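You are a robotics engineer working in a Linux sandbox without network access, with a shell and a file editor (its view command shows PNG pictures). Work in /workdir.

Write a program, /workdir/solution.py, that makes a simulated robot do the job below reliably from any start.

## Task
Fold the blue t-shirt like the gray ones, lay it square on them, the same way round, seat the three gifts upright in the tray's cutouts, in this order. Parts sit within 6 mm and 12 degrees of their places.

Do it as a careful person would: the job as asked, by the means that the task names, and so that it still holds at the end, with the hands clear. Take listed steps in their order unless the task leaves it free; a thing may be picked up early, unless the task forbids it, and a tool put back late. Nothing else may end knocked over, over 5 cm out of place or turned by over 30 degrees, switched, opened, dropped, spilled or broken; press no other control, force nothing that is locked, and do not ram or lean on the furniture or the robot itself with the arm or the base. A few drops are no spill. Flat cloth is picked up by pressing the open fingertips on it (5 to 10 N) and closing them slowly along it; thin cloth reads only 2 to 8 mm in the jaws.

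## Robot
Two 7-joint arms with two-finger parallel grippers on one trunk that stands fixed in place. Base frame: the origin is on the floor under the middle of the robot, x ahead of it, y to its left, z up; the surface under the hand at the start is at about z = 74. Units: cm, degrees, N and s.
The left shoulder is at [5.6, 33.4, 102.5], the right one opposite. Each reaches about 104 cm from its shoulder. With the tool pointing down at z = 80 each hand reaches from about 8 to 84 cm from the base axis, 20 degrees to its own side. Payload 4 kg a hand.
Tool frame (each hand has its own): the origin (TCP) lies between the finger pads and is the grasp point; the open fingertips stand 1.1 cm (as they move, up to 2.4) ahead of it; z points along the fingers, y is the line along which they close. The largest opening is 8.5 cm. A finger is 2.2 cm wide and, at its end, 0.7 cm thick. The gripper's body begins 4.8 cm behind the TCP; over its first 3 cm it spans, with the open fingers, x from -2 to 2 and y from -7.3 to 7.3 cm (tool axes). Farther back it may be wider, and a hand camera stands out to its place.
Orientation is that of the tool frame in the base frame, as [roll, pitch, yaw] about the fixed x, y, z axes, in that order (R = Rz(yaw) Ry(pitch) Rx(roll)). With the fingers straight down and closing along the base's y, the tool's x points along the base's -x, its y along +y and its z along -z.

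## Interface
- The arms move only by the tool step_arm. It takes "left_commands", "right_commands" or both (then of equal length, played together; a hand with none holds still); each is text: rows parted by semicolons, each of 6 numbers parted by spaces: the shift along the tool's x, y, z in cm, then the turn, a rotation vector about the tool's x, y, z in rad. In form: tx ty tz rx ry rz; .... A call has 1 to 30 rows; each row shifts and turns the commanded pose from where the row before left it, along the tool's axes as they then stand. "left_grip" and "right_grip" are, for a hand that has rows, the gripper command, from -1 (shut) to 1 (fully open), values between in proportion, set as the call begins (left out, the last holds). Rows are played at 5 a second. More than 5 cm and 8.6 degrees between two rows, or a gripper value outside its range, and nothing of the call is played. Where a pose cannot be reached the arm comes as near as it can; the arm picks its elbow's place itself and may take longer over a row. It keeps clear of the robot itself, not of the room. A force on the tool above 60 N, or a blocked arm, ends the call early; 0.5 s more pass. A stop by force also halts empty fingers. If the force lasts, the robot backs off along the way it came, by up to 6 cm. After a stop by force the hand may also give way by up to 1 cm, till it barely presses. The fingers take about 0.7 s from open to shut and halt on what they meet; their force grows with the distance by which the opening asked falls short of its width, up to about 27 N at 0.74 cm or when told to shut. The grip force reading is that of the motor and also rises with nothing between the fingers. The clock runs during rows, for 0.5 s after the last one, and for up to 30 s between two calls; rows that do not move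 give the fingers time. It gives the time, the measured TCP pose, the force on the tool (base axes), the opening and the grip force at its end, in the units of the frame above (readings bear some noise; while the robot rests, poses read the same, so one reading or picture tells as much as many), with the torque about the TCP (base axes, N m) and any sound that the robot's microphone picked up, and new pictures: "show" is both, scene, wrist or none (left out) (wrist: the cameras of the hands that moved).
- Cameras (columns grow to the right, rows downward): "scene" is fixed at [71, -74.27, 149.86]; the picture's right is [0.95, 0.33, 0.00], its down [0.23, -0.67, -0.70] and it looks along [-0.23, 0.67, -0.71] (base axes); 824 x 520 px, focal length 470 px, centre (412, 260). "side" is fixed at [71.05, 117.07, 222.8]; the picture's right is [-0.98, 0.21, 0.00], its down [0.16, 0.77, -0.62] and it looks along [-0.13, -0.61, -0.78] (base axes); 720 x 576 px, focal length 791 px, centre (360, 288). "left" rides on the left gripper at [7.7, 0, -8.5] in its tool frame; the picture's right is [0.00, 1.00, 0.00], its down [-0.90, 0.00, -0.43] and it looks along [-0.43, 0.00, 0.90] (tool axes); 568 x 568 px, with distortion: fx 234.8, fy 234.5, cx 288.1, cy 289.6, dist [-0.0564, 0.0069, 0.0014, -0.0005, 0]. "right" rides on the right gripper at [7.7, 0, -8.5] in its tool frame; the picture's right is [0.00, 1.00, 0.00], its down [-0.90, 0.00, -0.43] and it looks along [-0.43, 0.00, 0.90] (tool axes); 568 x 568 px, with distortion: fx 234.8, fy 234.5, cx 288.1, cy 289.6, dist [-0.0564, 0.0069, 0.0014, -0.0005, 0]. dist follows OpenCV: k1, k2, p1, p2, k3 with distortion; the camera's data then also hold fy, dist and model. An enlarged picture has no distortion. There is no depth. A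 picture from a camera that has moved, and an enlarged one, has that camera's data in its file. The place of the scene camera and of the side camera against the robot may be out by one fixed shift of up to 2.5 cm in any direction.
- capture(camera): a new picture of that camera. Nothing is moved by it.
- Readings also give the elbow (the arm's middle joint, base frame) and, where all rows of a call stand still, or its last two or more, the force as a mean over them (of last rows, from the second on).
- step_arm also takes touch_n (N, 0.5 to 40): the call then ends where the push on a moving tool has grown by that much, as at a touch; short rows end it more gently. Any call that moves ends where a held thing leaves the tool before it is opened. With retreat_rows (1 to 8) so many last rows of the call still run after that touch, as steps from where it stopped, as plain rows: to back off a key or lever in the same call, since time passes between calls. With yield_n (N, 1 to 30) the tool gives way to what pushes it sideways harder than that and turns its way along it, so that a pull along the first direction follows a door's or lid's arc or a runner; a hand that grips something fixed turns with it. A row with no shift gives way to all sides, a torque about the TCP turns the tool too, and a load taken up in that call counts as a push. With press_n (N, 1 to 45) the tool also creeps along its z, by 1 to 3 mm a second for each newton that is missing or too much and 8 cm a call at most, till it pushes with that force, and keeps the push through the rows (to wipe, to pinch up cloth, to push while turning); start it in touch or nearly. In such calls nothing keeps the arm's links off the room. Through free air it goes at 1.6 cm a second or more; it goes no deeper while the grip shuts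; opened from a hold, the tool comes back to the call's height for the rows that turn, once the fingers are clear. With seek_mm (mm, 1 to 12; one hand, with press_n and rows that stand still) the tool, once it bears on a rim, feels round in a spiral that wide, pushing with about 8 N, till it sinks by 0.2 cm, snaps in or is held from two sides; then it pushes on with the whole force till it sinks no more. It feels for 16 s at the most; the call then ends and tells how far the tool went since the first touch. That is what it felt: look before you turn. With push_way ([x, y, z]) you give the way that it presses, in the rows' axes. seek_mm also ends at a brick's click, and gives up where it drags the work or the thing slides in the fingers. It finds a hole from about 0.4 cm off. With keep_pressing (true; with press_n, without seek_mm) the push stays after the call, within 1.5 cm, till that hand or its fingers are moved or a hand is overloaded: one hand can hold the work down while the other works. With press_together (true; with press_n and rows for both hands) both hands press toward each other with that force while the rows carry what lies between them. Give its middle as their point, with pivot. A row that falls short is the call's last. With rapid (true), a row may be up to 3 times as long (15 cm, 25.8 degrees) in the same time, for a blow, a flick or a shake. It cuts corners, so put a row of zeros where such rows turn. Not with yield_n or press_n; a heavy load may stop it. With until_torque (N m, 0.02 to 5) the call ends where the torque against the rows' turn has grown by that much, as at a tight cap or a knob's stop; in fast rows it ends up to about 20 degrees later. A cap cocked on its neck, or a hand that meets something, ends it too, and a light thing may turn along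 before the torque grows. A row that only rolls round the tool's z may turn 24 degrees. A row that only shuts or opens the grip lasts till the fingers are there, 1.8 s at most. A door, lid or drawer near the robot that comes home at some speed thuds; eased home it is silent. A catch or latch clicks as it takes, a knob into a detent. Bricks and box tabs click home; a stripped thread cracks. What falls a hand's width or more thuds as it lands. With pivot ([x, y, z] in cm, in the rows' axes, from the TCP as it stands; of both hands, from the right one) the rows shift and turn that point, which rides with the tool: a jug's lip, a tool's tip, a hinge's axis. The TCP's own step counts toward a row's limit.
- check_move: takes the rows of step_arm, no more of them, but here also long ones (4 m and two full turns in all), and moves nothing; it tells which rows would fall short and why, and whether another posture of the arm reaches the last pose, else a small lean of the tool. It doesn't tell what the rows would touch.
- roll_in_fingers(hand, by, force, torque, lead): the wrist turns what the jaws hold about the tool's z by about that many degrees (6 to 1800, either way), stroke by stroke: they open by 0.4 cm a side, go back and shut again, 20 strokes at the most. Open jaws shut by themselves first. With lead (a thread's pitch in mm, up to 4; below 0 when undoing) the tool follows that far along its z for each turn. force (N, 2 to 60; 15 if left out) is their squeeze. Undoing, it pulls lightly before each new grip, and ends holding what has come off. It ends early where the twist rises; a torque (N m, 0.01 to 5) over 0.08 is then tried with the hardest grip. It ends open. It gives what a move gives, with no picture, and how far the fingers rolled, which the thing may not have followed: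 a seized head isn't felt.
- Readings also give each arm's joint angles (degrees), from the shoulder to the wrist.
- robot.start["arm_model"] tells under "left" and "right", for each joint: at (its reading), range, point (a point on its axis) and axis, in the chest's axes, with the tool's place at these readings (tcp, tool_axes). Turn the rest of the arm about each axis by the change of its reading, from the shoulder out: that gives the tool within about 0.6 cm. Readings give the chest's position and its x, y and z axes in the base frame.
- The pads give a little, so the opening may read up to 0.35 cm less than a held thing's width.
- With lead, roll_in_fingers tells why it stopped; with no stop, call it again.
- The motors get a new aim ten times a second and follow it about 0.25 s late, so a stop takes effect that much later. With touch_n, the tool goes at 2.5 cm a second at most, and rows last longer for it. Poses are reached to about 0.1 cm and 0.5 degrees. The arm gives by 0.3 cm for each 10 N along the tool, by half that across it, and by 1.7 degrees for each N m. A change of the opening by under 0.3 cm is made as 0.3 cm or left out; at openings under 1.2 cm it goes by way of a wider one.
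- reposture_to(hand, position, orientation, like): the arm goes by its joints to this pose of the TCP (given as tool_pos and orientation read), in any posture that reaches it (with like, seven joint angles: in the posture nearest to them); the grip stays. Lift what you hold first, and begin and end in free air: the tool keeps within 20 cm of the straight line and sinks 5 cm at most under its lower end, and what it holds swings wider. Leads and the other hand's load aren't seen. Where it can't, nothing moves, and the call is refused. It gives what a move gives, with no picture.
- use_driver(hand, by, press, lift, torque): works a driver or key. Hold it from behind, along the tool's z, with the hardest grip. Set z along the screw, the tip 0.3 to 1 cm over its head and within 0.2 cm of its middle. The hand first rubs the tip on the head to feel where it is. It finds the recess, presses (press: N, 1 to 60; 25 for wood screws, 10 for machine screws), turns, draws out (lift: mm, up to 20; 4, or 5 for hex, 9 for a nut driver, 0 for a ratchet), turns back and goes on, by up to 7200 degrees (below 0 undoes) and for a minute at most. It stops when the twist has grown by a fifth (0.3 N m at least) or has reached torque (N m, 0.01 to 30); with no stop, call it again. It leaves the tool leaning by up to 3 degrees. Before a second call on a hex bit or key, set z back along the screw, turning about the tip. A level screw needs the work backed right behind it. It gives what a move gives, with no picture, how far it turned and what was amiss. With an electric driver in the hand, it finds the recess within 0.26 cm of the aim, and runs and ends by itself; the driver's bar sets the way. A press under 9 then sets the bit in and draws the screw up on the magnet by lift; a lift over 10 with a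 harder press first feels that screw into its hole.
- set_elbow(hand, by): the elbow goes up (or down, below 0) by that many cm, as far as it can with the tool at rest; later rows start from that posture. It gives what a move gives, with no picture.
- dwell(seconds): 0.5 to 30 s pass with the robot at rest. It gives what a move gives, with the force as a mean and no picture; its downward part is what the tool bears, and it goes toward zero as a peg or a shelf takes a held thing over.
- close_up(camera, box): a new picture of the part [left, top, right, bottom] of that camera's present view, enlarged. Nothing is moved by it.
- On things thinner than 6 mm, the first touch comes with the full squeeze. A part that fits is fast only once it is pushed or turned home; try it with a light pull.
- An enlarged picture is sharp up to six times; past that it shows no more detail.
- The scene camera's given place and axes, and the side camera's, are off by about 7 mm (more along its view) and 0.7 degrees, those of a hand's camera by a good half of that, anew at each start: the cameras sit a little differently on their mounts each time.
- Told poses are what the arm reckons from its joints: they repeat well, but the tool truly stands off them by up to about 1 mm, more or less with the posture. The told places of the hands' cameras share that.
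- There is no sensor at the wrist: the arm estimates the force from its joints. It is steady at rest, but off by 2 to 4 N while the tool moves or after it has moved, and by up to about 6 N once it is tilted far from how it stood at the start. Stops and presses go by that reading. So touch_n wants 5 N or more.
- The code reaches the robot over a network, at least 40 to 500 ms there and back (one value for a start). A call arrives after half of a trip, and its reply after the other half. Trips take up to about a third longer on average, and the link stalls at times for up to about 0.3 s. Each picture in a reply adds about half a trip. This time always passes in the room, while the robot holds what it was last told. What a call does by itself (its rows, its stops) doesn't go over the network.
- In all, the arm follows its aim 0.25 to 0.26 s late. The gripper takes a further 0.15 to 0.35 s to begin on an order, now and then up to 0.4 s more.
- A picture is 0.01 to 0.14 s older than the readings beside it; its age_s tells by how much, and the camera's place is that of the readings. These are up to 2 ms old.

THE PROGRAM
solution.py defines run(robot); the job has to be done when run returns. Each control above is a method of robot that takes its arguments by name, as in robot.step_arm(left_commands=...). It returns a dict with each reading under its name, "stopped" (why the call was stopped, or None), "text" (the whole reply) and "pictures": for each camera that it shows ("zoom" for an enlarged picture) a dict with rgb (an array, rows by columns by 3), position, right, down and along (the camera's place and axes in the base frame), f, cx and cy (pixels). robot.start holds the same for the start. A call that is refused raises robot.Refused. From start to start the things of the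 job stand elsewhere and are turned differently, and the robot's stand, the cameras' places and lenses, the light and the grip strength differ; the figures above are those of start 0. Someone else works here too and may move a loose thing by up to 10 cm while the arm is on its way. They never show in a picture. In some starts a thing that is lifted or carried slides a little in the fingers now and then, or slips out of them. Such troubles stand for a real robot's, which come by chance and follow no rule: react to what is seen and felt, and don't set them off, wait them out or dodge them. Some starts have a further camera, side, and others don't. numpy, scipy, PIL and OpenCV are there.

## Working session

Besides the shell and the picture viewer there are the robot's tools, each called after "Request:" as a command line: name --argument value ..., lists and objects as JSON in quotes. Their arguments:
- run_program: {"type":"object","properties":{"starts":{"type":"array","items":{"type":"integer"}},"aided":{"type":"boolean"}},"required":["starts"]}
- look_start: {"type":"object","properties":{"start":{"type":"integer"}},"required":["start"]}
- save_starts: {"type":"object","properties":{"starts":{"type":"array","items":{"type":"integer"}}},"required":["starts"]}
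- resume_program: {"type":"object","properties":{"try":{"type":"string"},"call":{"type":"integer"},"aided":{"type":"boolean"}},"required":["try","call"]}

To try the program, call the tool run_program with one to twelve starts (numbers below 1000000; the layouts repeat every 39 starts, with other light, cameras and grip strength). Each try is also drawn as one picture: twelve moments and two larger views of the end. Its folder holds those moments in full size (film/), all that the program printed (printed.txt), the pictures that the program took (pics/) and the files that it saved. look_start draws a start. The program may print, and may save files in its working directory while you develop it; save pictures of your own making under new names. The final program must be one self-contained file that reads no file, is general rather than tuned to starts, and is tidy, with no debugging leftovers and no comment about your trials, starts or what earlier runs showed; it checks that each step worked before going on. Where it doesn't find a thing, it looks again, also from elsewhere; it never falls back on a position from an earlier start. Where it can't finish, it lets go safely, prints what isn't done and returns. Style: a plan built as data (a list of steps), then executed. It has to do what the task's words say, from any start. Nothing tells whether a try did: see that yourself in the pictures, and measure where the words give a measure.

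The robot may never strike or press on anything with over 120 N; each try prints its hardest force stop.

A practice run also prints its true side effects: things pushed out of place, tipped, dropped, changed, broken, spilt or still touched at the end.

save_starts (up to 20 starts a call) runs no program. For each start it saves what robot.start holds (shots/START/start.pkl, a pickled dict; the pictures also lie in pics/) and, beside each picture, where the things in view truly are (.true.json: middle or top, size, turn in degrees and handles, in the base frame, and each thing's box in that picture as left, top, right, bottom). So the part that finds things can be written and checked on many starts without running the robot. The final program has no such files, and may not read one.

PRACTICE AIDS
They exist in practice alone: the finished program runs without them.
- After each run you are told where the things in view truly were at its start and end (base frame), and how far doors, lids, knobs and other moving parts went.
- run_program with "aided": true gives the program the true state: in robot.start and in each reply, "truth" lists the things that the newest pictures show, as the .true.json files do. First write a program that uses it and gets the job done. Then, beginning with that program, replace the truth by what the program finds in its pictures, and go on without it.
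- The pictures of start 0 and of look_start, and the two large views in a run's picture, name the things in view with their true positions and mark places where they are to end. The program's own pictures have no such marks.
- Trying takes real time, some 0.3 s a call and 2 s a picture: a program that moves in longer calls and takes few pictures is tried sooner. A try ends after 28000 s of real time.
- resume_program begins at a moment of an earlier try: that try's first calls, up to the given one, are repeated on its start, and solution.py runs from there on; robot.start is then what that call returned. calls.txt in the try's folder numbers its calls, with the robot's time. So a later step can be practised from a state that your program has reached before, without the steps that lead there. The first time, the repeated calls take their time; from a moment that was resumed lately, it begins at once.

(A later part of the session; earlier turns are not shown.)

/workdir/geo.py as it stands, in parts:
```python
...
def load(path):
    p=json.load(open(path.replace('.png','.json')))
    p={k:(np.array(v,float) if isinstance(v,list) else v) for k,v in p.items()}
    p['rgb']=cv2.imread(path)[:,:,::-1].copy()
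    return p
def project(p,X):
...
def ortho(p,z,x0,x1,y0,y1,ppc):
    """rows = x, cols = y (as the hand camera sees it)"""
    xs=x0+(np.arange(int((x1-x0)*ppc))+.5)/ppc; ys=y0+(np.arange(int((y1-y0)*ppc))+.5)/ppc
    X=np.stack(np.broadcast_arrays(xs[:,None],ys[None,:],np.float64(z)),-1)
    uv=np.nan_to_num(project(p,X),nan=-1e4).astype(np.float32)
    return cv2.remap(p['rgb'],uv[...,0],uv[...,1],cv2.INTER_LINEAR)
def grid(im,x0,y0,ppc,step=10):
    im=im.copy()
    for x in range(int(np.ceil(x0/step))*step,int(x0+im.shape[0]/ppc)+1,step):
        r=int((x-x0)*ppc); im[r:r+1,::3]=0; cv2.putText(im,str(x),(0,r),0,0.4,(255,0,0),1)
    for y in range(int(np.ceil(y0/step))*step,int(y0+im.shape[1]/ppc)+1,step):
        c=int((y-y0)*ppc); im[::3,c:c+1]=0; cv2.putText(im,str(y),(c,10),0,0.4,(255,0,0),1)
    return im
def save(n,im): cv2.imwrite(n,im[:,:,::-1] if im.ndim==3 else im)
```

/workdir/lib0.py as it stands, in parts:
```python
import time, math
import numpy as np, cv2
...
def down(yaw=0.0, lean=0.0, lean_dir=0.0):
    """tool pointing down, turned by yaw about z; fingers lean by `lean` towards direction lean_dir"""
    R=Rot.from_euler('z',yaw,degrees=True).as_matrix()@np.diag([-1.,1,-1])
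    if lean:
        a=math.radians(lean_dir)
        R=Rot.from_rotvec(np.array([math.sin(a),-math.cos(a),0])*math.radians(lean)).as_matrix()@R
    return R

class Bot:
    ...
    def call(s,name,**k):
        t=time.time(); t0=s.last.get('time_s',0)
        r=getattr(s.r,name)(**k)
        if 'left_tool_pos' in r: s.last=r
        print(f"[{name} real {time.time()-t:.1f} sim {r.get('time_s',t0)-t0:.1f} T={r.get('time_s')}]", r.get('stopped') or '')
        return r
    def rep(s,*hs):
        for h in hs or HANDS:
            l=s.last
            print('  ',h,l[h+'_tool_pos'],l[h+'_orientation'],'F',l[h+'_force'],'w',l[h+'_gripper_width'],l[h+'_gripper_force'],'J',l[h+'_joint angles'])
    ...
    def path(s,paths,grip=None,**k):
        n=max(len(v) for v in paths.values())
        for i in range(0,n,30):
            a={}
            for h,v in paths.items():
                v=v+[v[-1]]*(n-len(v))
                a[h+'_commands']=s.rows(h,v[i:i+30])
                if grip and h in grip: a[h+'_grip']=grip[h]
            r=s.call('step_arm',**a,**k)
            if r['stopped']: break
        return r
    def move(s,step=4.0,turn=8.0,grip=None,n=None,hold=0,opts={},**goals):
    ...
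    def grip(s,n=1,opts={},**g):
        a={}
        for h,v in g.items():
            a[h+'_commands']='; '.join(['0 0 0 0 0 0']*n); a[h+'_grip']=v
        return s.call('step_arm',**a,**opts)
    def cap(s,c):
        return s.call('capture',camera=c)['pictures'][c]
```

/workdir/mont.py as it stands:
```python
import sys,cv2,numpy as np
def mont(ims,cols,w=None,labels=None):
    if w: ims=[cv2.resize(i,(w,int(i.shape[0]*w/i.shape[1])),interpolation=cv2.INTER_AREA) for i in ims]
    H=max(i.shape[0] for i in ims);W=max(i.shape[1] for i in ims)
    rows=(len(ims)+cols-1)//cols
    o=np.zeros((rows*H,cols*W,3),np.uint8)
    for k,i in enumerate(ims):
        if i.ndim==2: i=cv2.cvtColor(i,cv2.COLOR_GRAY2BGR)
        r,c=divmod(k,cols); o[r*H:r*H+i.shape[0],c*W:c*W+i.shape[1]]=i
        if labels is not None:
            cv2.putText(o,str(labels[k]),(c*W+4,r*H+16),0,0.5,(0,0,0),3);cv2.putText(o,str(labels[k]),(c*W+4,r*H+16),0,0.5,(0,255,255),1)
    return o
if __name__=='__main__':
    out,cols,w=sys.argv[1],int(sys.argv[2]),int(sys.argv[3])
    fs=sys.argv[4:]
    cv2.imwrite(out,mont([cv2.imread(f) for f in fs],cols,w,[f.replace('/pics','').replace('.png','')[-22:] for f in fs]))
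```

View /workdir/v/a.png

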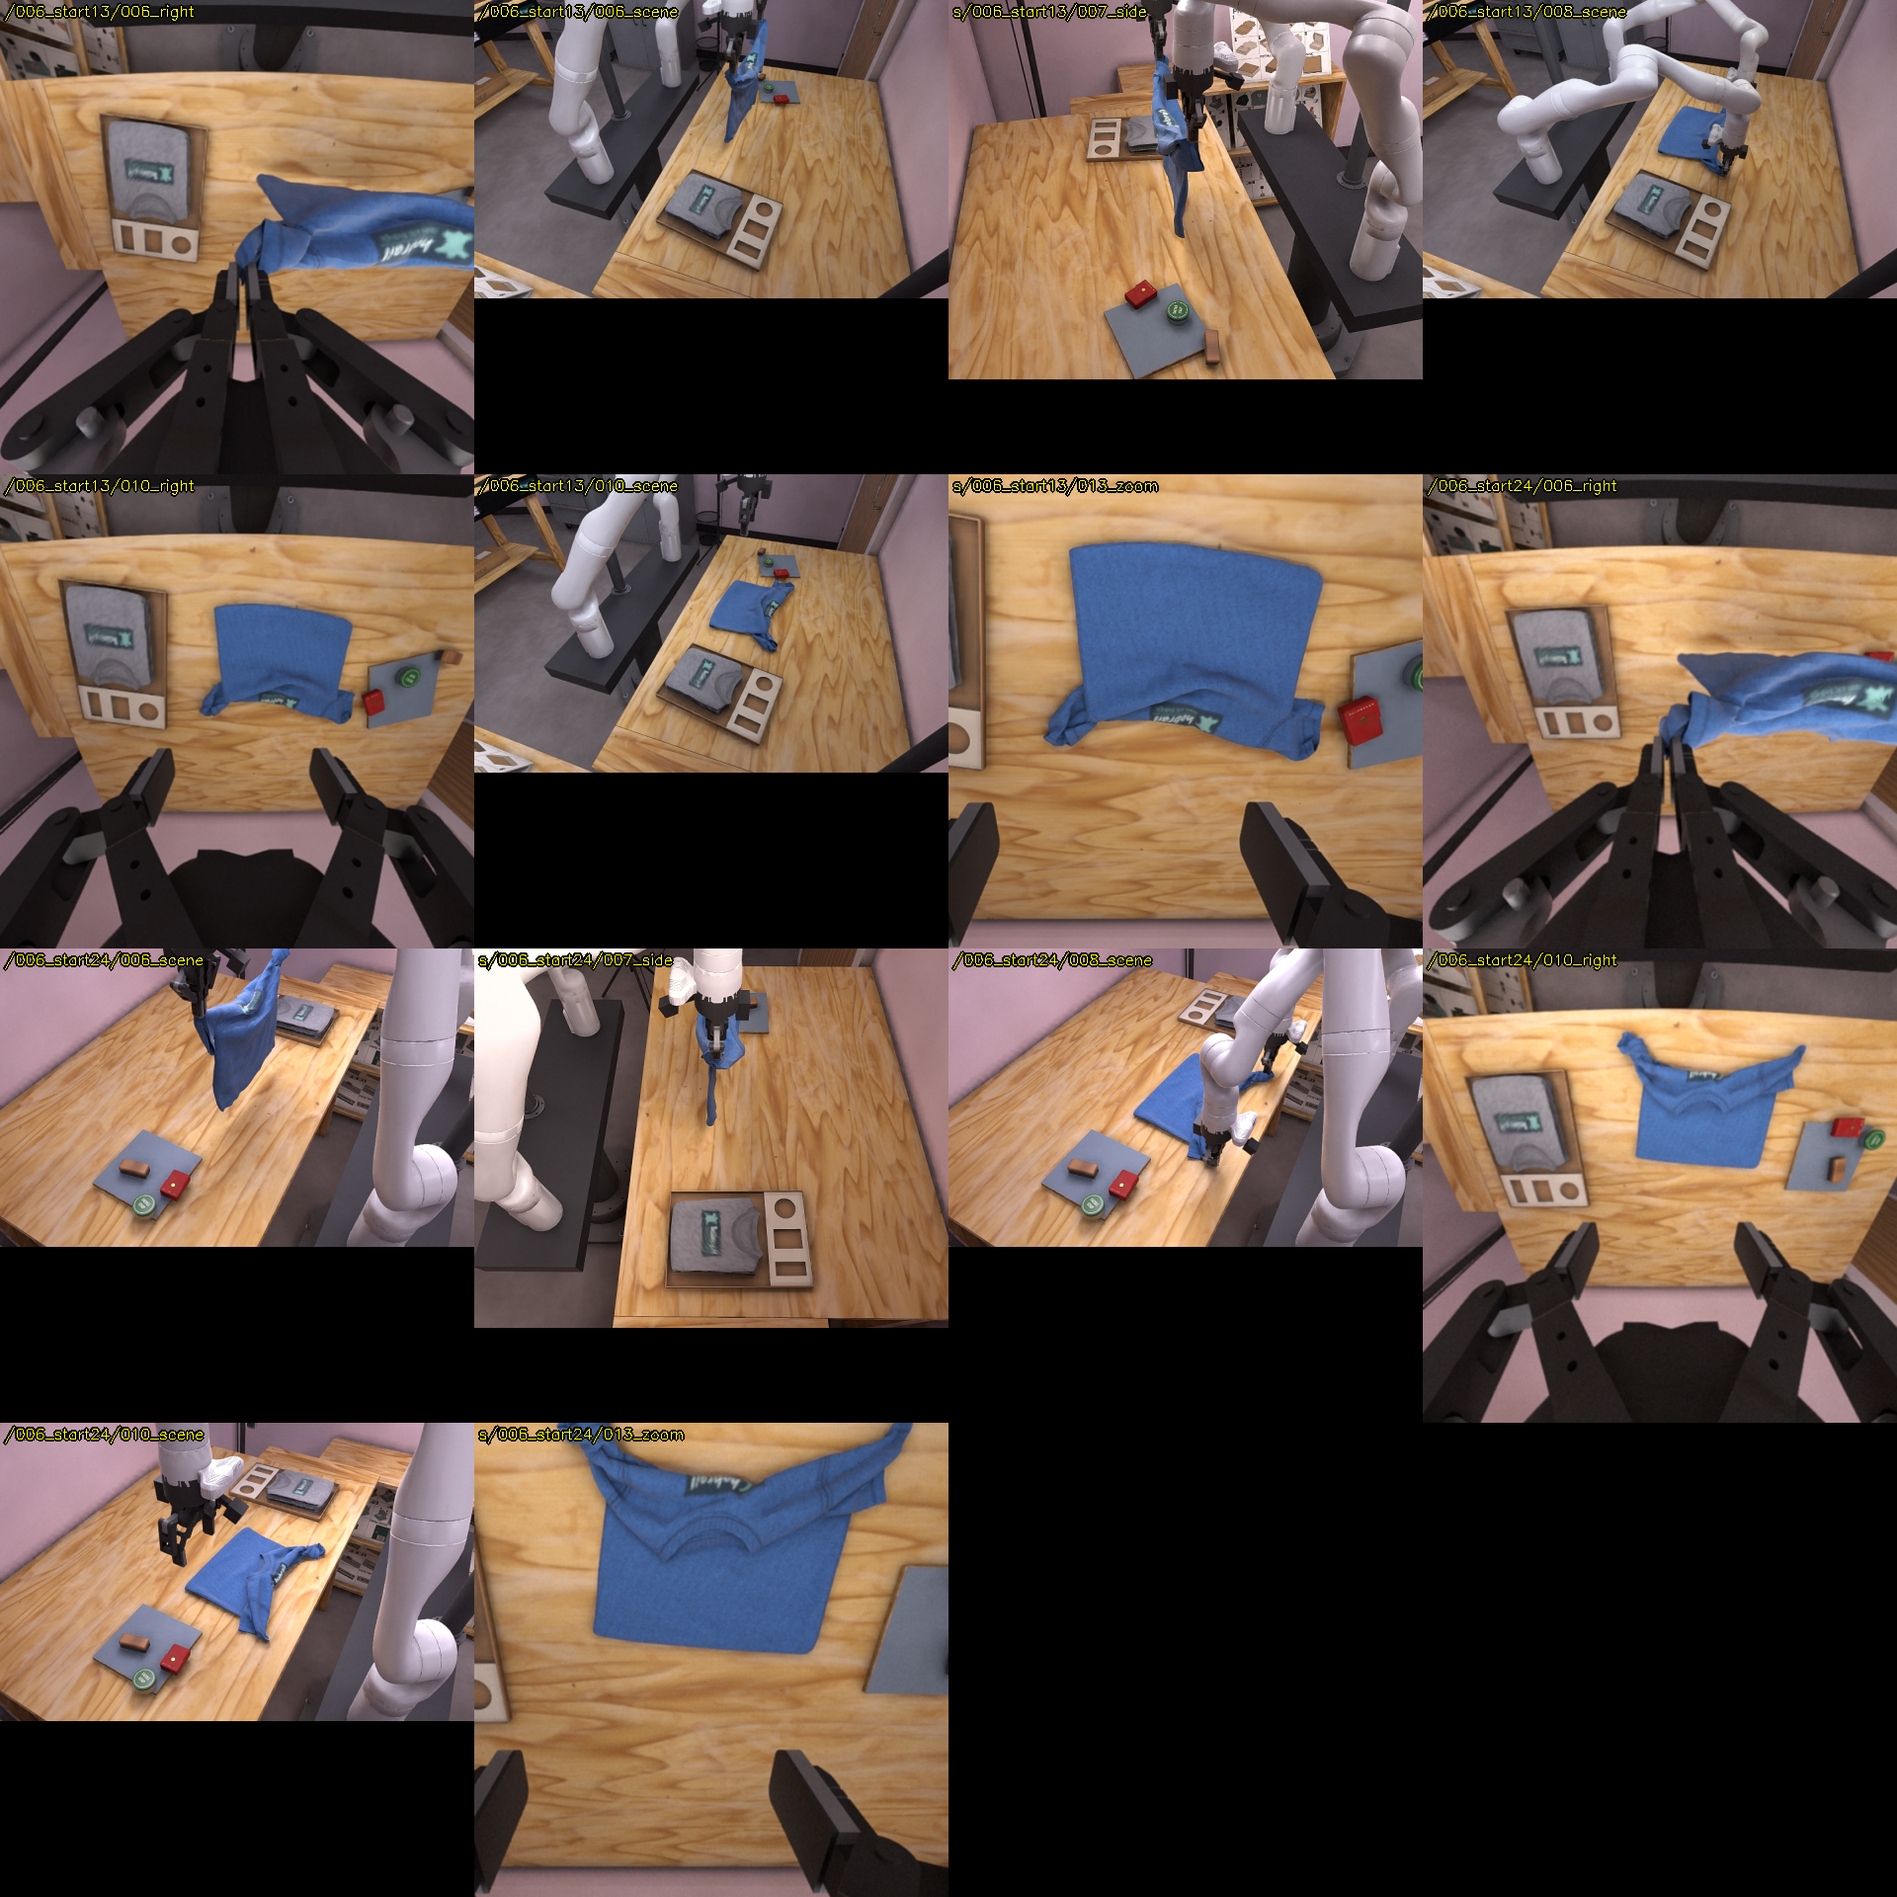

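```bash
cd /workdir; python3 - <<'E'
import re
s=open('lib0.py').read()
s=s.replace("import time, math","import time, math, builtins\ndef print(*a):\n    with open('log.txt','a') as f: builtins.print(*a,file=f)")
open('lib0.py','w').write(s)
E
cat > exp.py <<'E'
from lib0 import *
import os
def shirt(r):
    for t in r.get('truth',[]):
        if t['name'].startswith('blue'): print('   TRUTH',{k:v for k,v in t.items() if k in('own_corners','neck','lies_open','top_z')})
def gv(w): return w/8.5*2-1
def run(robot):
    b=Bot(robot)
    b.move(right=([55.8,-11.0,84],down(0)),left=([57.6,18.8,84],down(0)),grip={'right':gv(3),'left':gv(3)})
    b.move(right=([55.6,-11.0,76.5],down(0)),left=([57.4,18.8,76.5],down(0)))
    b.rep()
    r=b.call('step_arm',left_commands='0 0 0.03 0 0 0;0 0 -0.03 0 0 0;0 0 0.03 0 0 0;0 0 -0.03 0 0 0;0 0 0.03 0 0 0',right_commands='0 0 0.03 0 0 0;0 0 -0.03 0 0 0;0 0 0.03 0 0 0;0 0 -0.03 0 0 0;0 0 0.03 0 0 0',left_grip=-1,right_grip=-1)
    b.rep();print(r['text'][-300:])
    r=b.move(right=([48,-11,119],down(0)),left=([48,19.3,119],down(0)),opts=dict(show='both'))
    b.rep();shirt(r)
    b.cap('side')
    P=[(42,114),(38,108),(44,98),(56,86),(66,80),(73,78)]
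    paths={'left':[],'right':[]}
    last=np.array([48,119.])
    for q in P:
        q=np.array(q,float); n=math.ceil(np.linalg.norm(q-last)/4.5)
        for i in range(1,n+1):
            x,z=last+(q-last)*i/n
            paths['left'].append((np.array([x,19.3,z]),down(0)));paths['right'].append((np.array([x,-11,z]),down(0)))
        last=q
    r=b.path(paths);b.rep()
    b.grip(left=gv(3),right=gv(3))
    r=b.move(right=([56,0,116],down(0)),left=([45,35,110],down(0)),grip=dict(left=1,right=1),opts=dict(show='both'));shirt(r)
    b.call('close_up',camera='right',box=[170,90,470,390])
E
```

```text
(no output)
```

Request:
resume_program --try "006_start24" --call 9 --aided true

```text
start 24: the program ran to its end; ended at 43 s after 9 calls; force stops 0; side effects: none; picture: runs/007_start24/film.png
truly, at the start (base frame, cm): blue t-shirt middle [52.3, 5.9, 77.2], its own corners (two of the hem, then the upper outer ends) [[44.4, 5.5, 74.1], [51.6, 6.4, 74.1], [57.2, -3.9, 74.1], [46.8, 13.6, 74.1]], the middle of its top edge [60.7, 3.7, 74.5], 21% lying open; gift tray middle [55.9, -38.8, 74.9], turned -89.0 degrees; soap tin middle [52.5, 48.5, 76.5], turned 167.0 degrees; coin purse middle [49.8, 40.7, 76.3], turned 4.0 degrees; suede brush middle [60.9, 41.8, 76.5], turned -77.0 degrees; gift board middle [58.6, 39.7, 74.6], turned -91.0 degrees; folded gray t-shirt middle [50.5, -38.9, 77.5], turned -89.0 degrees; folded gray t-shirt middle [51.2, -38.9, 75.4], turned -90.0 degrees
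truly, at the end (base frame, cm): blue t-shirt middle [58.3, 5.3, 74.6], its own corners (two of the hem, then the upper outer ends) [[73.4, 19.9, 74.1], [73.4, -10.9, 74.2], [49.6, -16.2, 74.1], [51.0, 24.6, 74.1]], the middle of its top edge [39.3, 5.1, 74.2], 83% lying open; gift tray middle [55.9, -38.8, 74.9], turned -89.0 degrees; soap tin middle [52.5, 48.5, 76.5], turned 167.0 degrees; coin purse middle [49.8, 40.7, 76.3], turned 4.0 degrees; suede brush middle [60.9, 41.8, 76.5], turned -77.0 degrees; gift board middle [58.6, 39.7, 74.6], turned -91.0 degrees
```

```bash
cd /workdir; ls runs; cat runs/007*/log.txt;  python3 mont.py v/a.png 3 560 $(ls runs/007*/pics/*.png | grep -v '000_\|left')
```

```text
003_start1
004_start0
005_start24
006_start13
006_start24
007_start24
[step_arm real 2.3 sim 2.7 T=25.6] 
[step_arm real 2.8 sim 1.0 T=26.6] 
   left [57.53, 18.83, 76.74] [-179.9, 0.2, 179.9] F [0.1, 1.0, 3.8] w 3.01 0.8 J [45.2, 60.0, 56.0, 89.0, -54.9, 61.5, -154.5]
   right [55.74, -11.01, 76.75] [179.8, 0.1, -179.9] F [-1.0, -0.6, 4.2] w 3.04 0.2 J [14.3, 51.0, -16.4, 84.9, 17.4, 46.4, 143.1]
[step_arm real 20.3 sim 2.8 T=29.4] 
   left [57.49, 18.57, 76.77] [-179.9, 0.6, 179.6] F [0.5, -0.1, 6.0] w 0.49 33.6 J [45.6, 59.8, 56.0, 89.3, -55.0, 61.0, -154.4]
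   right [55.67, -10.79, 76.81] [-179.9, 0.3, -179.8] F [-2.0, 0.6, 8.1] w 0.29 33.8 J [14.8, 50.9, -16.2, 84.9, 17.6, 46.5, 142.7]
2, 84.9, 17.6, 46.5, 142.7]
right_elbow: [37.61, -25.18, 129.09]
left joints allow a turn about the tool's z of: [360.0, -30.0]
right joints allow a turn about the tool's z of: [250.0, -60.0]
chest position: [-0.04, 0.01, 102.48]
chest axes: [[1.0, 0.0, 0.0003], [0.0, 1.0, 0.0], [-0.0003, 0.0, 1.0]]
[step_arm real 22.9 sim 3.0 T=32.4] 
   left [48.21, 19.17, 118.72] [-179.7, -0.3, 180.0] F [0.5, -3.8, -2.1] w 0.49 34.4 J [54.4, 28.6, 73.6, 58.4, -29.6, 110.4, -174.0]
   right [48.03, -11.05, 118.66] [179.9, -0.3, 179.8] F [-0.5, 2.6, 0.4] w 0.29 33.5 J [16.3, 26.0, -22.6, 48.7, 9.8, 107.0, 145.8]
   TRUTH {'top_z': 117.7, 'own_corners': [[48.0, 19.2, 116.2], [49.2, -11.7, 113.3], [46.2, -14.9, 90.3], [46.5, 25.0, 91.7]], 'lies_open': 0.24, 'neck': [43.8, 6.2, 84.4]}
[capture real 4.0 sim 0.0 T=None] 
[step_arm real 26.3 sim 4.3 T=36.7] 
   left [72.93, 19.56, 78.19] [179.6, 0.1, -180.0] F [-0.4, -2.1, 0.1] w 0.49 33.6 J [28.5, 74.3, 62.7, 44.2, -59.1, 83.3, -170.1]
   right [72.97, -10.93, 78.02] [179.7, 0.0, 179.9] F [-1.8, 3.2, 0.2] w 0.29 33.8 J [14.1, 72.3, -17.1, 31.2, 16.4, 77.7, 156.9]
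[step_arm real 12.1 sim 2.3 T=39.0] 
[step_arm real 9.1 sim 3.6 T=42.6] 
   TRUTH {'top_z': 77.6, 'own_corners': [[73.4, 19.9, 74.1], [73.4, -10.9, 74.2], [49.6, -16.2, 74.1], [51.0, 24.6, 74.1]], 'lies_open': 0.83, 'neck': [39.3, 5.1, 74.2]}
[close_up real 1.1 sim 0.0 T=None] 
```

View /workdir/v/a.png

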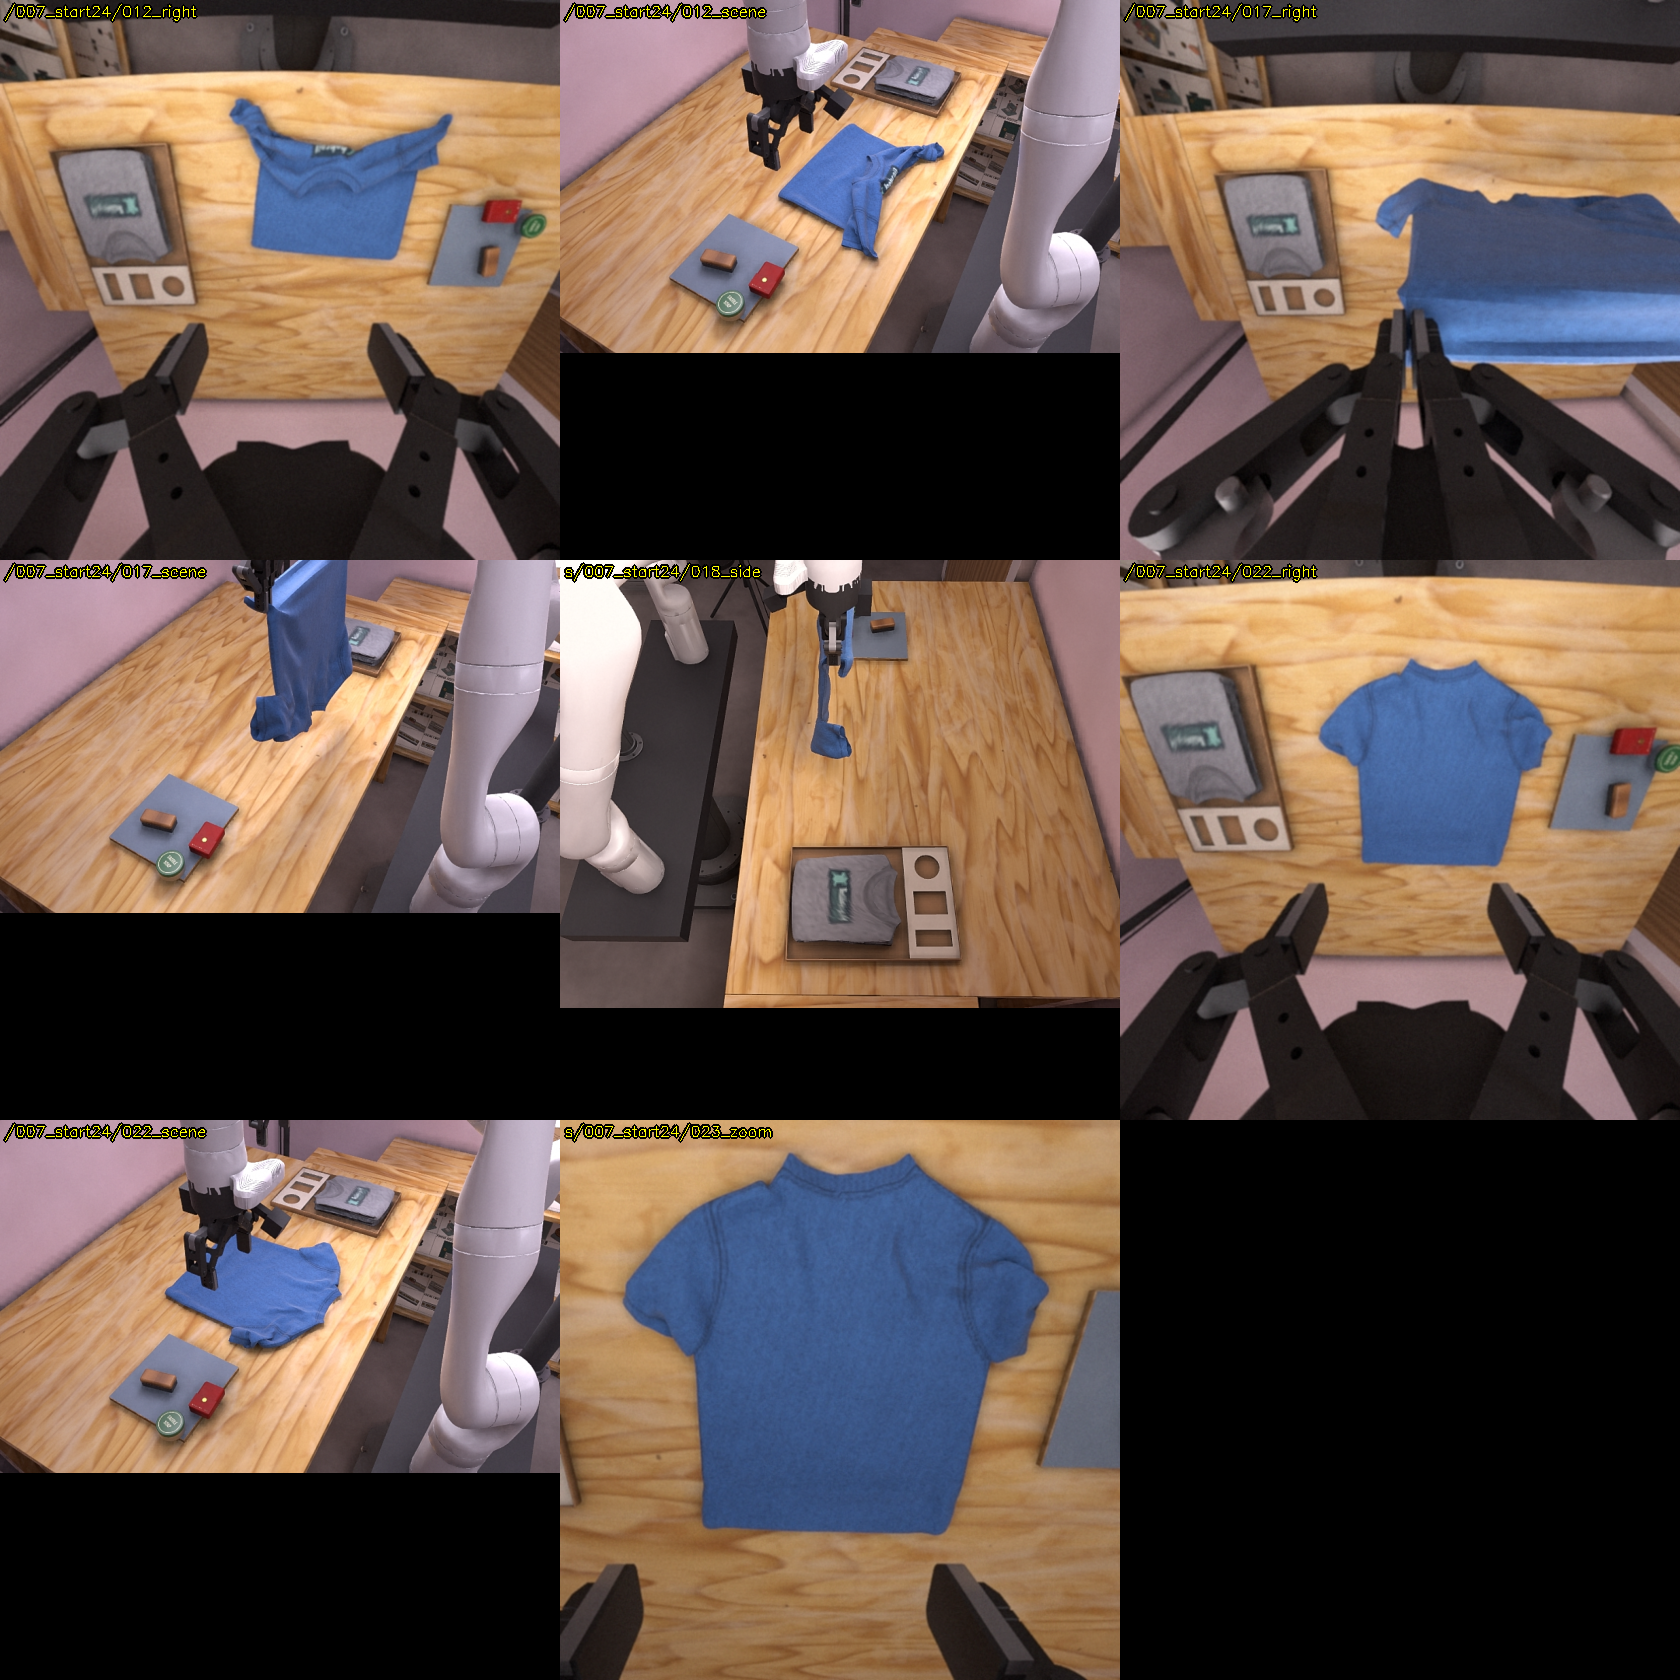

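```bash
cd /workdir; python3 - <<'E'
from geo import *
from mont import mont
p=load('runs/007_start24/pics/023_zoom.png')
a=grid(ortho(p,74.4,33,78,-22,32,16),33,-22,16,2)
p=load('runs/004_start0/pics/004_zoom.png')
b=grid(ortho(p,78.4,45,80,-45,-2,18),45,-45,18,2)
save('v/a.png',mont([a,b],2))
E
```

```text
(no output)
```

View /workdir/v/a.png

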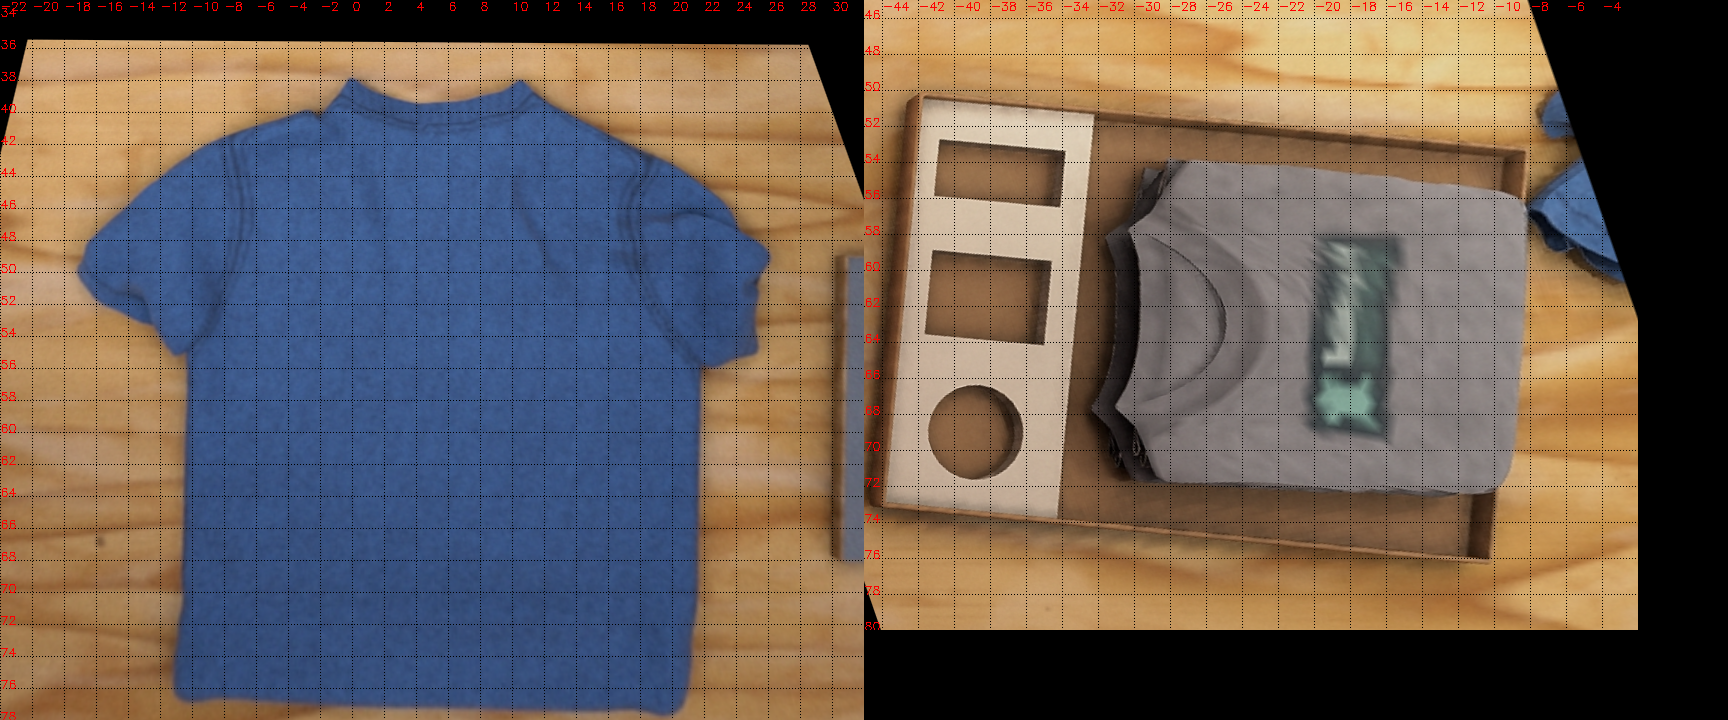

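```bash
cd /workdir; cat > truth.py <<'E'
import json,glob,numpy as np
def things(s):
    T={}
    for f in sorted(glob.glob(f'/workdir/shots/{s%39}/pics/*.true.json')):
        for t in json.load(open(f))['things']:
            n=t['name']
            if n.startswith('folded') and t['centre'][2]<77: n='low'
            T.setdefault(n,t)
    return T
def rect(t):
    a=np.radians(t['yaw']); R=np.array([[np.cos(a),-np.sin(a)],[np.sin(a),np.cos(a)]])
    return np.array(t['centre'][:2])+(np.array([[1,1],[1,-1],[-1,-1],[-1,1]])*np.array(t['size'][:2])/2)@R.T
def local(t,u,v,z):
    a=np.radians(t['yaw']); return np.array([t['centre'][0]+u*np.cos(a)-v*np.sin(a),t['centre'][1]+u*np.sin(a)+v*np.cos(a),z])
E
python3 - <<'E'
from geo import *; from truth import *
np.set_printoptions(precision=2,suppress=True,linewidth=200)
D={}
for s in range(40):
    T=things(s)
    for c in('left','right'):
        p=load(f'shots/{s}/pics/000_{c}.png')
        o=ortho(p,74,35,65,p['position'][1]-35,p['position'][1]+35,2).reshape(-1,3).astype(float)+1
        lr=np.log(o[:,0]/o[:,2]); w=np.median(o[lr>np.percentile(lr,55)],0)
        D.setdefault('woodraw',[]).append(w)
        pts={'shirt':np.array(T['blue t-shirt']['centre'])+[0,0,4],'gray':local(T['folded gray t-shirt'],5,-7,78.5),'insert':local(T['gift tray'],10.6,12.5,75.6),'floor':local(T['gift tray'],0,12.5,74.3),
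             'purse':local(T['coin purse'],1.2,1.5,T['coin purse']['centre'][2]+1.1),'tin':local(T['soap tin'],0,1.6,T['soap tin']['centre'][2]+1.3),'brush':local(T['suede brush'],0,0,T['suede brush']['centre'][2]+1.3)}
        if 'gift board' in T: pts['board']=local(T['gift board'],0,0,75.2)
        for k,X in pts.items():
            u,v=project(p,X)
            if 60<u<508 and 20<v<325:
                col=np.median(p['rgb'][int(v)-1:int(v)+2,int(u)-1:int(u)+2].reshape(-1,3),0)+1
                l=np.log(col/w); D.setdefault(k,[]).append([l[2]-l[0],l[1]-(l[0]+l[2])/2,l[1]])
for k,v in D.items():
    v=np.array(v); print(k,len(v),'min',v.min(0),'p10',np.percentile(v,10,0),'med',np.median(v,0),'p90',np.percentile(v,90,0),'max',v.max(0))
# free space
from scipy.ndimage import distance_transform_edt as edt, map_coordinates as mc
half=np.array([(-19.5,5.3),(-15,13),(-8,22.5),(-2,19.5),(-2,16),(8,16),(19.5,16),(19.5,8),(19.5,0)])
out=np.vstack([half,half[::-1]*[1,-1]]); out=np.vstack([out+(np.roll(out,-1,0)-out)*f for f in(0,.25,.5,.75)])
for s in range(39):
    T=things(s); m=np.ones((240,360),np.uint8)
    for k,t in T.items():
        if 'size' in t: cv2.fillPoly(m,[np.round((rect(t)[:,::-1]+[90,0])*2).astype(np.int32)],0)
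    p=load(f'shots/{s}/pics/000_left.png'); o=ortho(p,74,10,50,8,12,2).astype(float).mean(1); edge=10+np.argmax(o[:,0]>0.7*o[-30:,0].max())/2
    sd=(edt(m)-edt(1-m))/2
    r=f'{s:2d} edge {edge:4.1f} '
    for th in(-45,-20,0,20,45,90):
        a=np.radians(th); P=out@np.array([[np.cos(a),np.sin(a)],[-np.sin(a),np.cos(a)]])
        C=np.stack(np.meshgrid(np.arange(40,62.),np.arange(-15,35.),indexing='ij'),-1).reshape(-1,1,2); Q=C+P
        d=np.minimum(mc(sd,[Q[...,0]*2,(Q[...,1]+90)*2],order=1),Q[...,0]-edge).min(1); d[Q[...,0].max(1)>76]=-99
        i=d.argmax(); r+=f'| {th}: {d[i]:4.1f} ({C[i,0,0]:.0f},{C[i,0,1]:.0f}) '
    print(r)
E
```

```text
woodraw 80 min [157. 115.  66.] p10 [184.9 142.6  82.8] med [218.5 163.  102. ] p90 [253.  196.1 125.2] max [256. 226. 145.]
shirt 57 min [ 1.23 -0.2  -0.88] p10 [ 1.36 -0.14 -0.73] med [ 1.47 -0.12 -0.45] p90 [ 1.53 -0.1  -0.29] max [ 1.56 -0.09 -0.23]
gray 40 min [ 0.32 -0.17 -0.26] p10 [ 0.6  -0.14 -0.16] med [ 0.69 -0.12 -0.05] p90 [ 0.74 -0.12  0.05] max [ 0.78 -0.1   0.11]
purse 31 min [-0.93 -0.81 -1.59] p10 [-0.83 -0.79 -1.49] med [-0.69 -0.72 -1.32] p90 [-0.55 -0.65 -1.16] max [-0.46 -0.54 -1.12]
tin 34 min [ 0.11 -0.11 -0.91] p10 [ 0.49  0.06 -0.57] med [ 0.69  0.3  -0.39] p90 [ 0.83  0.5  -0.08] max [0.91 0.53 0.1 ]
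brush 29 min [-0.19 -0.2  -1.1 ] p10 [-0.15 -0.14 -0.74] med [-0.06 -0.11 -0.51] p90 [ 0.15 -0.08 -0.32] max [ 0.43 -0.07 -0.26]
board 38 min [-0.62 -0.75 -1.46] p10 [ 0.32 -0.16 -0.52] med [ 0.86 -0.12 -0.21] p90 [ 0.91 -0.1  -0.16] max [ 0.94  0.29 -0.14]
insert 18 min [ 0.44 -0.12 -0.05] p10 [ 0.47 -0.11 -0.03] med [ 0.53 -0.1   0.12] p90 [ 0.56 -0.07  0.22] max [ 0.56 -0.07  0.34]
floor 26 min [-0.01 -0.1  -0.48] p10 [ 0.04 -0.09 -0.46] med [ 0.11 -0.08 -0.35] p90 [ 0.14 -0.07 -0.19] max [ 0.18 -0.05 -0.05]
 0 edge 26.5 | -45: -2.1 (46,10) | -20: -2.7 (44,13) | 0:  1.0 (47,11) | 20:  0.6 (50,34) | 45: -1.2 (50,34) | 90:  2.5 (52,34) 
 1 edge 27.0 | -45:  1.3 (50,-4) | -20:  2.9 (50,-6) | 0:  4.0 (51,-1) | 20:  2.7 (52,-3) | 45:  1.4 (50,-7) | 90:  3.5 (53,-5) 
 2 edge 26.0 | -45:  2.4 (50,3) | -20:  5.2 (52,2) | 0:  4.9 (56,3) | 20:  5.9 (52,5) | 45:  2.4 (50,-2) | 90:  4.5 (53,0) 
 3 edge 22.0 | -45:  1.4 (50,10) | -20:  1.9 (44,10) | 0:  2.5 (44,14) | 20:  2.7 (52,11) | 45:  1.4 (45,8) | 90:  4.0 (52,9) 
 4 edge 27.0 | -45: -1.1 (49,20) | -20: -1.2 (46,17) | 0:  1.5 (48,18) | 20:  1.1 (51,20) | 45: -1.3 (50,17) | 90:  1.1 (51,17) 
 5 edge 22.0 | -45: -1.2 (50,12) | -20: -0.4 (46,9) | 0:  0.5 (42,15) | 20:  0.0 (52,13) | 45: -1.2 (48,10) | 90:  1.0 (52,11) 
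 6 edge 27.0 | -45: -1.2 (49,8) | -20: -0.7 (47,8) | 0:  2.9 (50,8) | 20:  0.6 (50,8) | 45: -1.6 (47,6) | 90:  1.0 (51,6) 
 7 edge 27.0 | -45:  1.4 (50,25) | -20:  3.9 (51,26) | 0:  3.5 (50,7) | 20:  2.3 (51,18) | 45:  1.4 (50,26) | 90:  3.2 (53,4) 
 8 edge 21.5 | -45: -0.1 (43,18) | -20: -1.0 (41,20) | 0:  2.0 (43,20) | 20:  1.3 (43,17) | 45: -1.1 (42,15) | 90:  0.5 (45,20) 
 9 edge 25.0 | -45: -1.6 (50,12) | -20:  1.0 (52,10) | 0:  0.7 (46,13) | 20: -0.9 (51,11) | 45:  1.2 (50,9) | 90:  1.2 (53,9) 
10 edge 21.5 | -45:  0.9 (44,14) | -20:  0.9 (52,12) | 0:  3.5 (46,12) | 20:  0.7 (43,12) | 45: -0.1 (45,11) | 90:  2.0 (46,10) 
11 edge 23.5 | -45:  3.9 (49,32) | -20:  5.3 (49,34) | 0:  3.8 (51,34) | 20:  3.0 (47,34) | 45:  2.9 (50,2) | 90:  5.0 (51,34) 
12 edge 26.5 | -45:  1.9 (50,22) | -20:  4.1 (51,22) | 0:  3.2 (56,23) | 20:  2.4 (49,23) | 45:  1.9 (50,20) | 90:  3.5 (53,20) 
13 edge 27.0 | -45:  1.4 (50,4) | -20:  3.9 (51,2) | 0:  5.0 (52,6) | 20:  3.1 (52,4) | 45:  1.4 (50,-1) | 90:  3.5 (53,1) 
14 edge 22.5 | -45: -1.1 (46,13) | -20:  0.1 (50,10) | 0:  1.4 (44,14) | 20:  0.1 (52,13) | 45: -1.1 (49,9) | 90:  1.8 (48,11) 
15 edge 32.0 | -45: -3.6 (50,20) | -20: -0.1 (52,18) | 0:  3.0 (55,24) | 20: -0.1 (52,22) | 45: -3.6 (50,16) | 90: -1.5 (53,17) 
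16 edge 22.0 | -45:  0.3 (50,34) | -20:  1.3 (52,34) | 0:  3.0 (51,34) | 20:  0.8 (52,34) | 45: -0.9 (49,31) | 90:  3.3 (52,33) 
17 edge 32.0 | -45: -3.6 (50,6) | -20: -0.1 (52,12) | 0:  4.5 (56,12) | 20: -0.1 (52,9) | 45: -3.6 (50,6) | 90: -1.5 (53,5) 
18 edge 27.5 | -45: -1.6 (50,18) | -20: -0.4 (48,15) | 0: -0.5 (54,18) | 20: -1.4 (52,17) | 45: -0.9 (50,14) | 90:  1.5 (52,17) 
19 edge 21.5 | -45: -0.6 (50,34) | -20: -0.6 (52,34) | 0:  1.0 (50,34) | 20:  3.2 (50,34) | 45:  1.8 (50,34) | 90:  2.5 (53,33) 
20 edge 31.5 | -45: -3.1 (50,6) | -20:  0.4 (52,8) | 0:  4.7 (56,11) | 20:  0.4 (52,8) | 45: -3.1 (50,4) | 90: -1.0 (53,3) 
21 edge 27.0 | -45:  0.3 (49,6) | -20:  2.6 (50,4) | 0:  3.0 (52,6) | 20:  1.1 (49,5) | 45:  0.7 (50,3) | 90:  2.5 (52,2) 
22 edge 32.0 | -45: -3.9 (50,16) | -20: -0.2 (52,13) | 0:  1.0 (53,18) | 20: -3.1 (49,15) | 45: -3.6 (50,12) | 90: -1.5 (53,14) 
23 edge 32.0 | -45: -3.6 (50,18) | -20: -0.1 (52,23) | 0:  1.8 (55,22) | 20: -1.1 (51,18) | 45: -3.6 (50,17) | 90: -1.5 (53,17) 
24 edge 27.0 | -45:  1.4 (50,0) | -20:  4.9 (52,1) | 0:  6.5 (53,2) | 20:  4.9 (52,2) | 45:  1.4 (50,-3) | 90:  3.5 (53,-3) 
25 edge 24.0 | -45:  0.9 (50,34) | -20:  3.2 (52,34) | 0:  4.5 (51,33) | 20:  3.0 (52,33) | 45:  1.5 (50,31) | 90:  6.5 (53,32) 
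26 edge 31.5 | -45: -3.1 (50,5) | -20:  0.4 (52,6) | 0:  5.0 (56,9) | 20:  0.4 (52,6) | 45: -3.1 (50,2) | 90: -1.0 (53,2) 
27 edge 23.0 | -45: -1.7 (43,17) | -20: -1.1 (42,16) | 0:  1.5 (44,16) | 20: -0.9 (52,18) | 45: -2.5 (43,15) | 90:  1.9 (48,16) 
28 edge 27.5 | -45:  0.9 (50,20) | -20:  1.8 (50,17) | 0:  3.0 (51,20) | 20:  1.3 (49,20) | 45:  0.9 (50,17) | 90:  3.0 (53,17) 
29 edge 22.5 | -45:  3.4 (50,10) | -20:  3.2 (51,8) | 0:  3.8 (56,9) | 20:  4.3 (52,10) | 45:  3.4 (48,7) | 90:  6.5 (53,9) 
30 edge 22.5 | -45: -0.5 (44,7) | -20:  1.3 (52,4) | 0:  2.5 (45,6) | 20:  0.7 (44,6) | 45:  0.4 (48,4) | 90:  2.5 (48,4) 
31 edge 27.0 | -45:  1.4 (50,12) | -20:  4.9 (52,11) | 0:  5.0 (52,14) | 20:  4.3 (52,14) | 45:  1.4 (50,8) | 90:  3.5 (53,9) 
32 edge 24.5 | -45: -0.6 (46,12) | -20:  1.2 (52,8) | 0:  1.1 (46,12) | 20:  1.3 (52,12) | 45:  0.4 (50,7) | 90:  3.6 (53,10) 
33 edge 22.0 | -45:  2.6 (47,11) | -20:  3.1 (46,9) | 0:  4.9 (47,10) | 20:  3.6 (51,11) | 45:  2.4 (46,8) | 90:  6.5 (51,10) 
34 edge 32.5 | -45: -4.1 (50,15) | -20: -0.6 (52,12) | 0:  1.0 (53,17) | 20: -2.2 (52,15) | 45: -4.1 (50,10) | 90: -2.0 (53,12) 
35 edge 25.5 | -45: -1.1 (46,12) | -20:  0.9 (47,10) | 0:  2.5 (48,13) | 20: -0.7 (50,12) | 45: -0.8 (47,9) | 90:  2.5 (53,10) 
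36 edge 27.0 | -45:  1.4 (50,6) | -20:  2.9 (50,2) | 0:  3.4 (51,6) | 20:  2.1 (50,5) | 45:  1.4 (50,1) | 90:  3.5 (53,3) 
37 edge 21.5 | -45:  3.4 (49,8) | -20:  3.5 (46,6) | 0:  4.0 (56,7) | 20:  4.3 (52,8) | 45:  3.5 (50,4) | 90:  6.5 (52,7) 
38 edge 31.5 | -45: -3.1 (50,9) | -20:  0.4 (52,4) | 0:  1.5 (56,34) | 20: -2.2 (50,9) | 45: -3.1 (50,4) | 90: -1.0 (53,6) 
```

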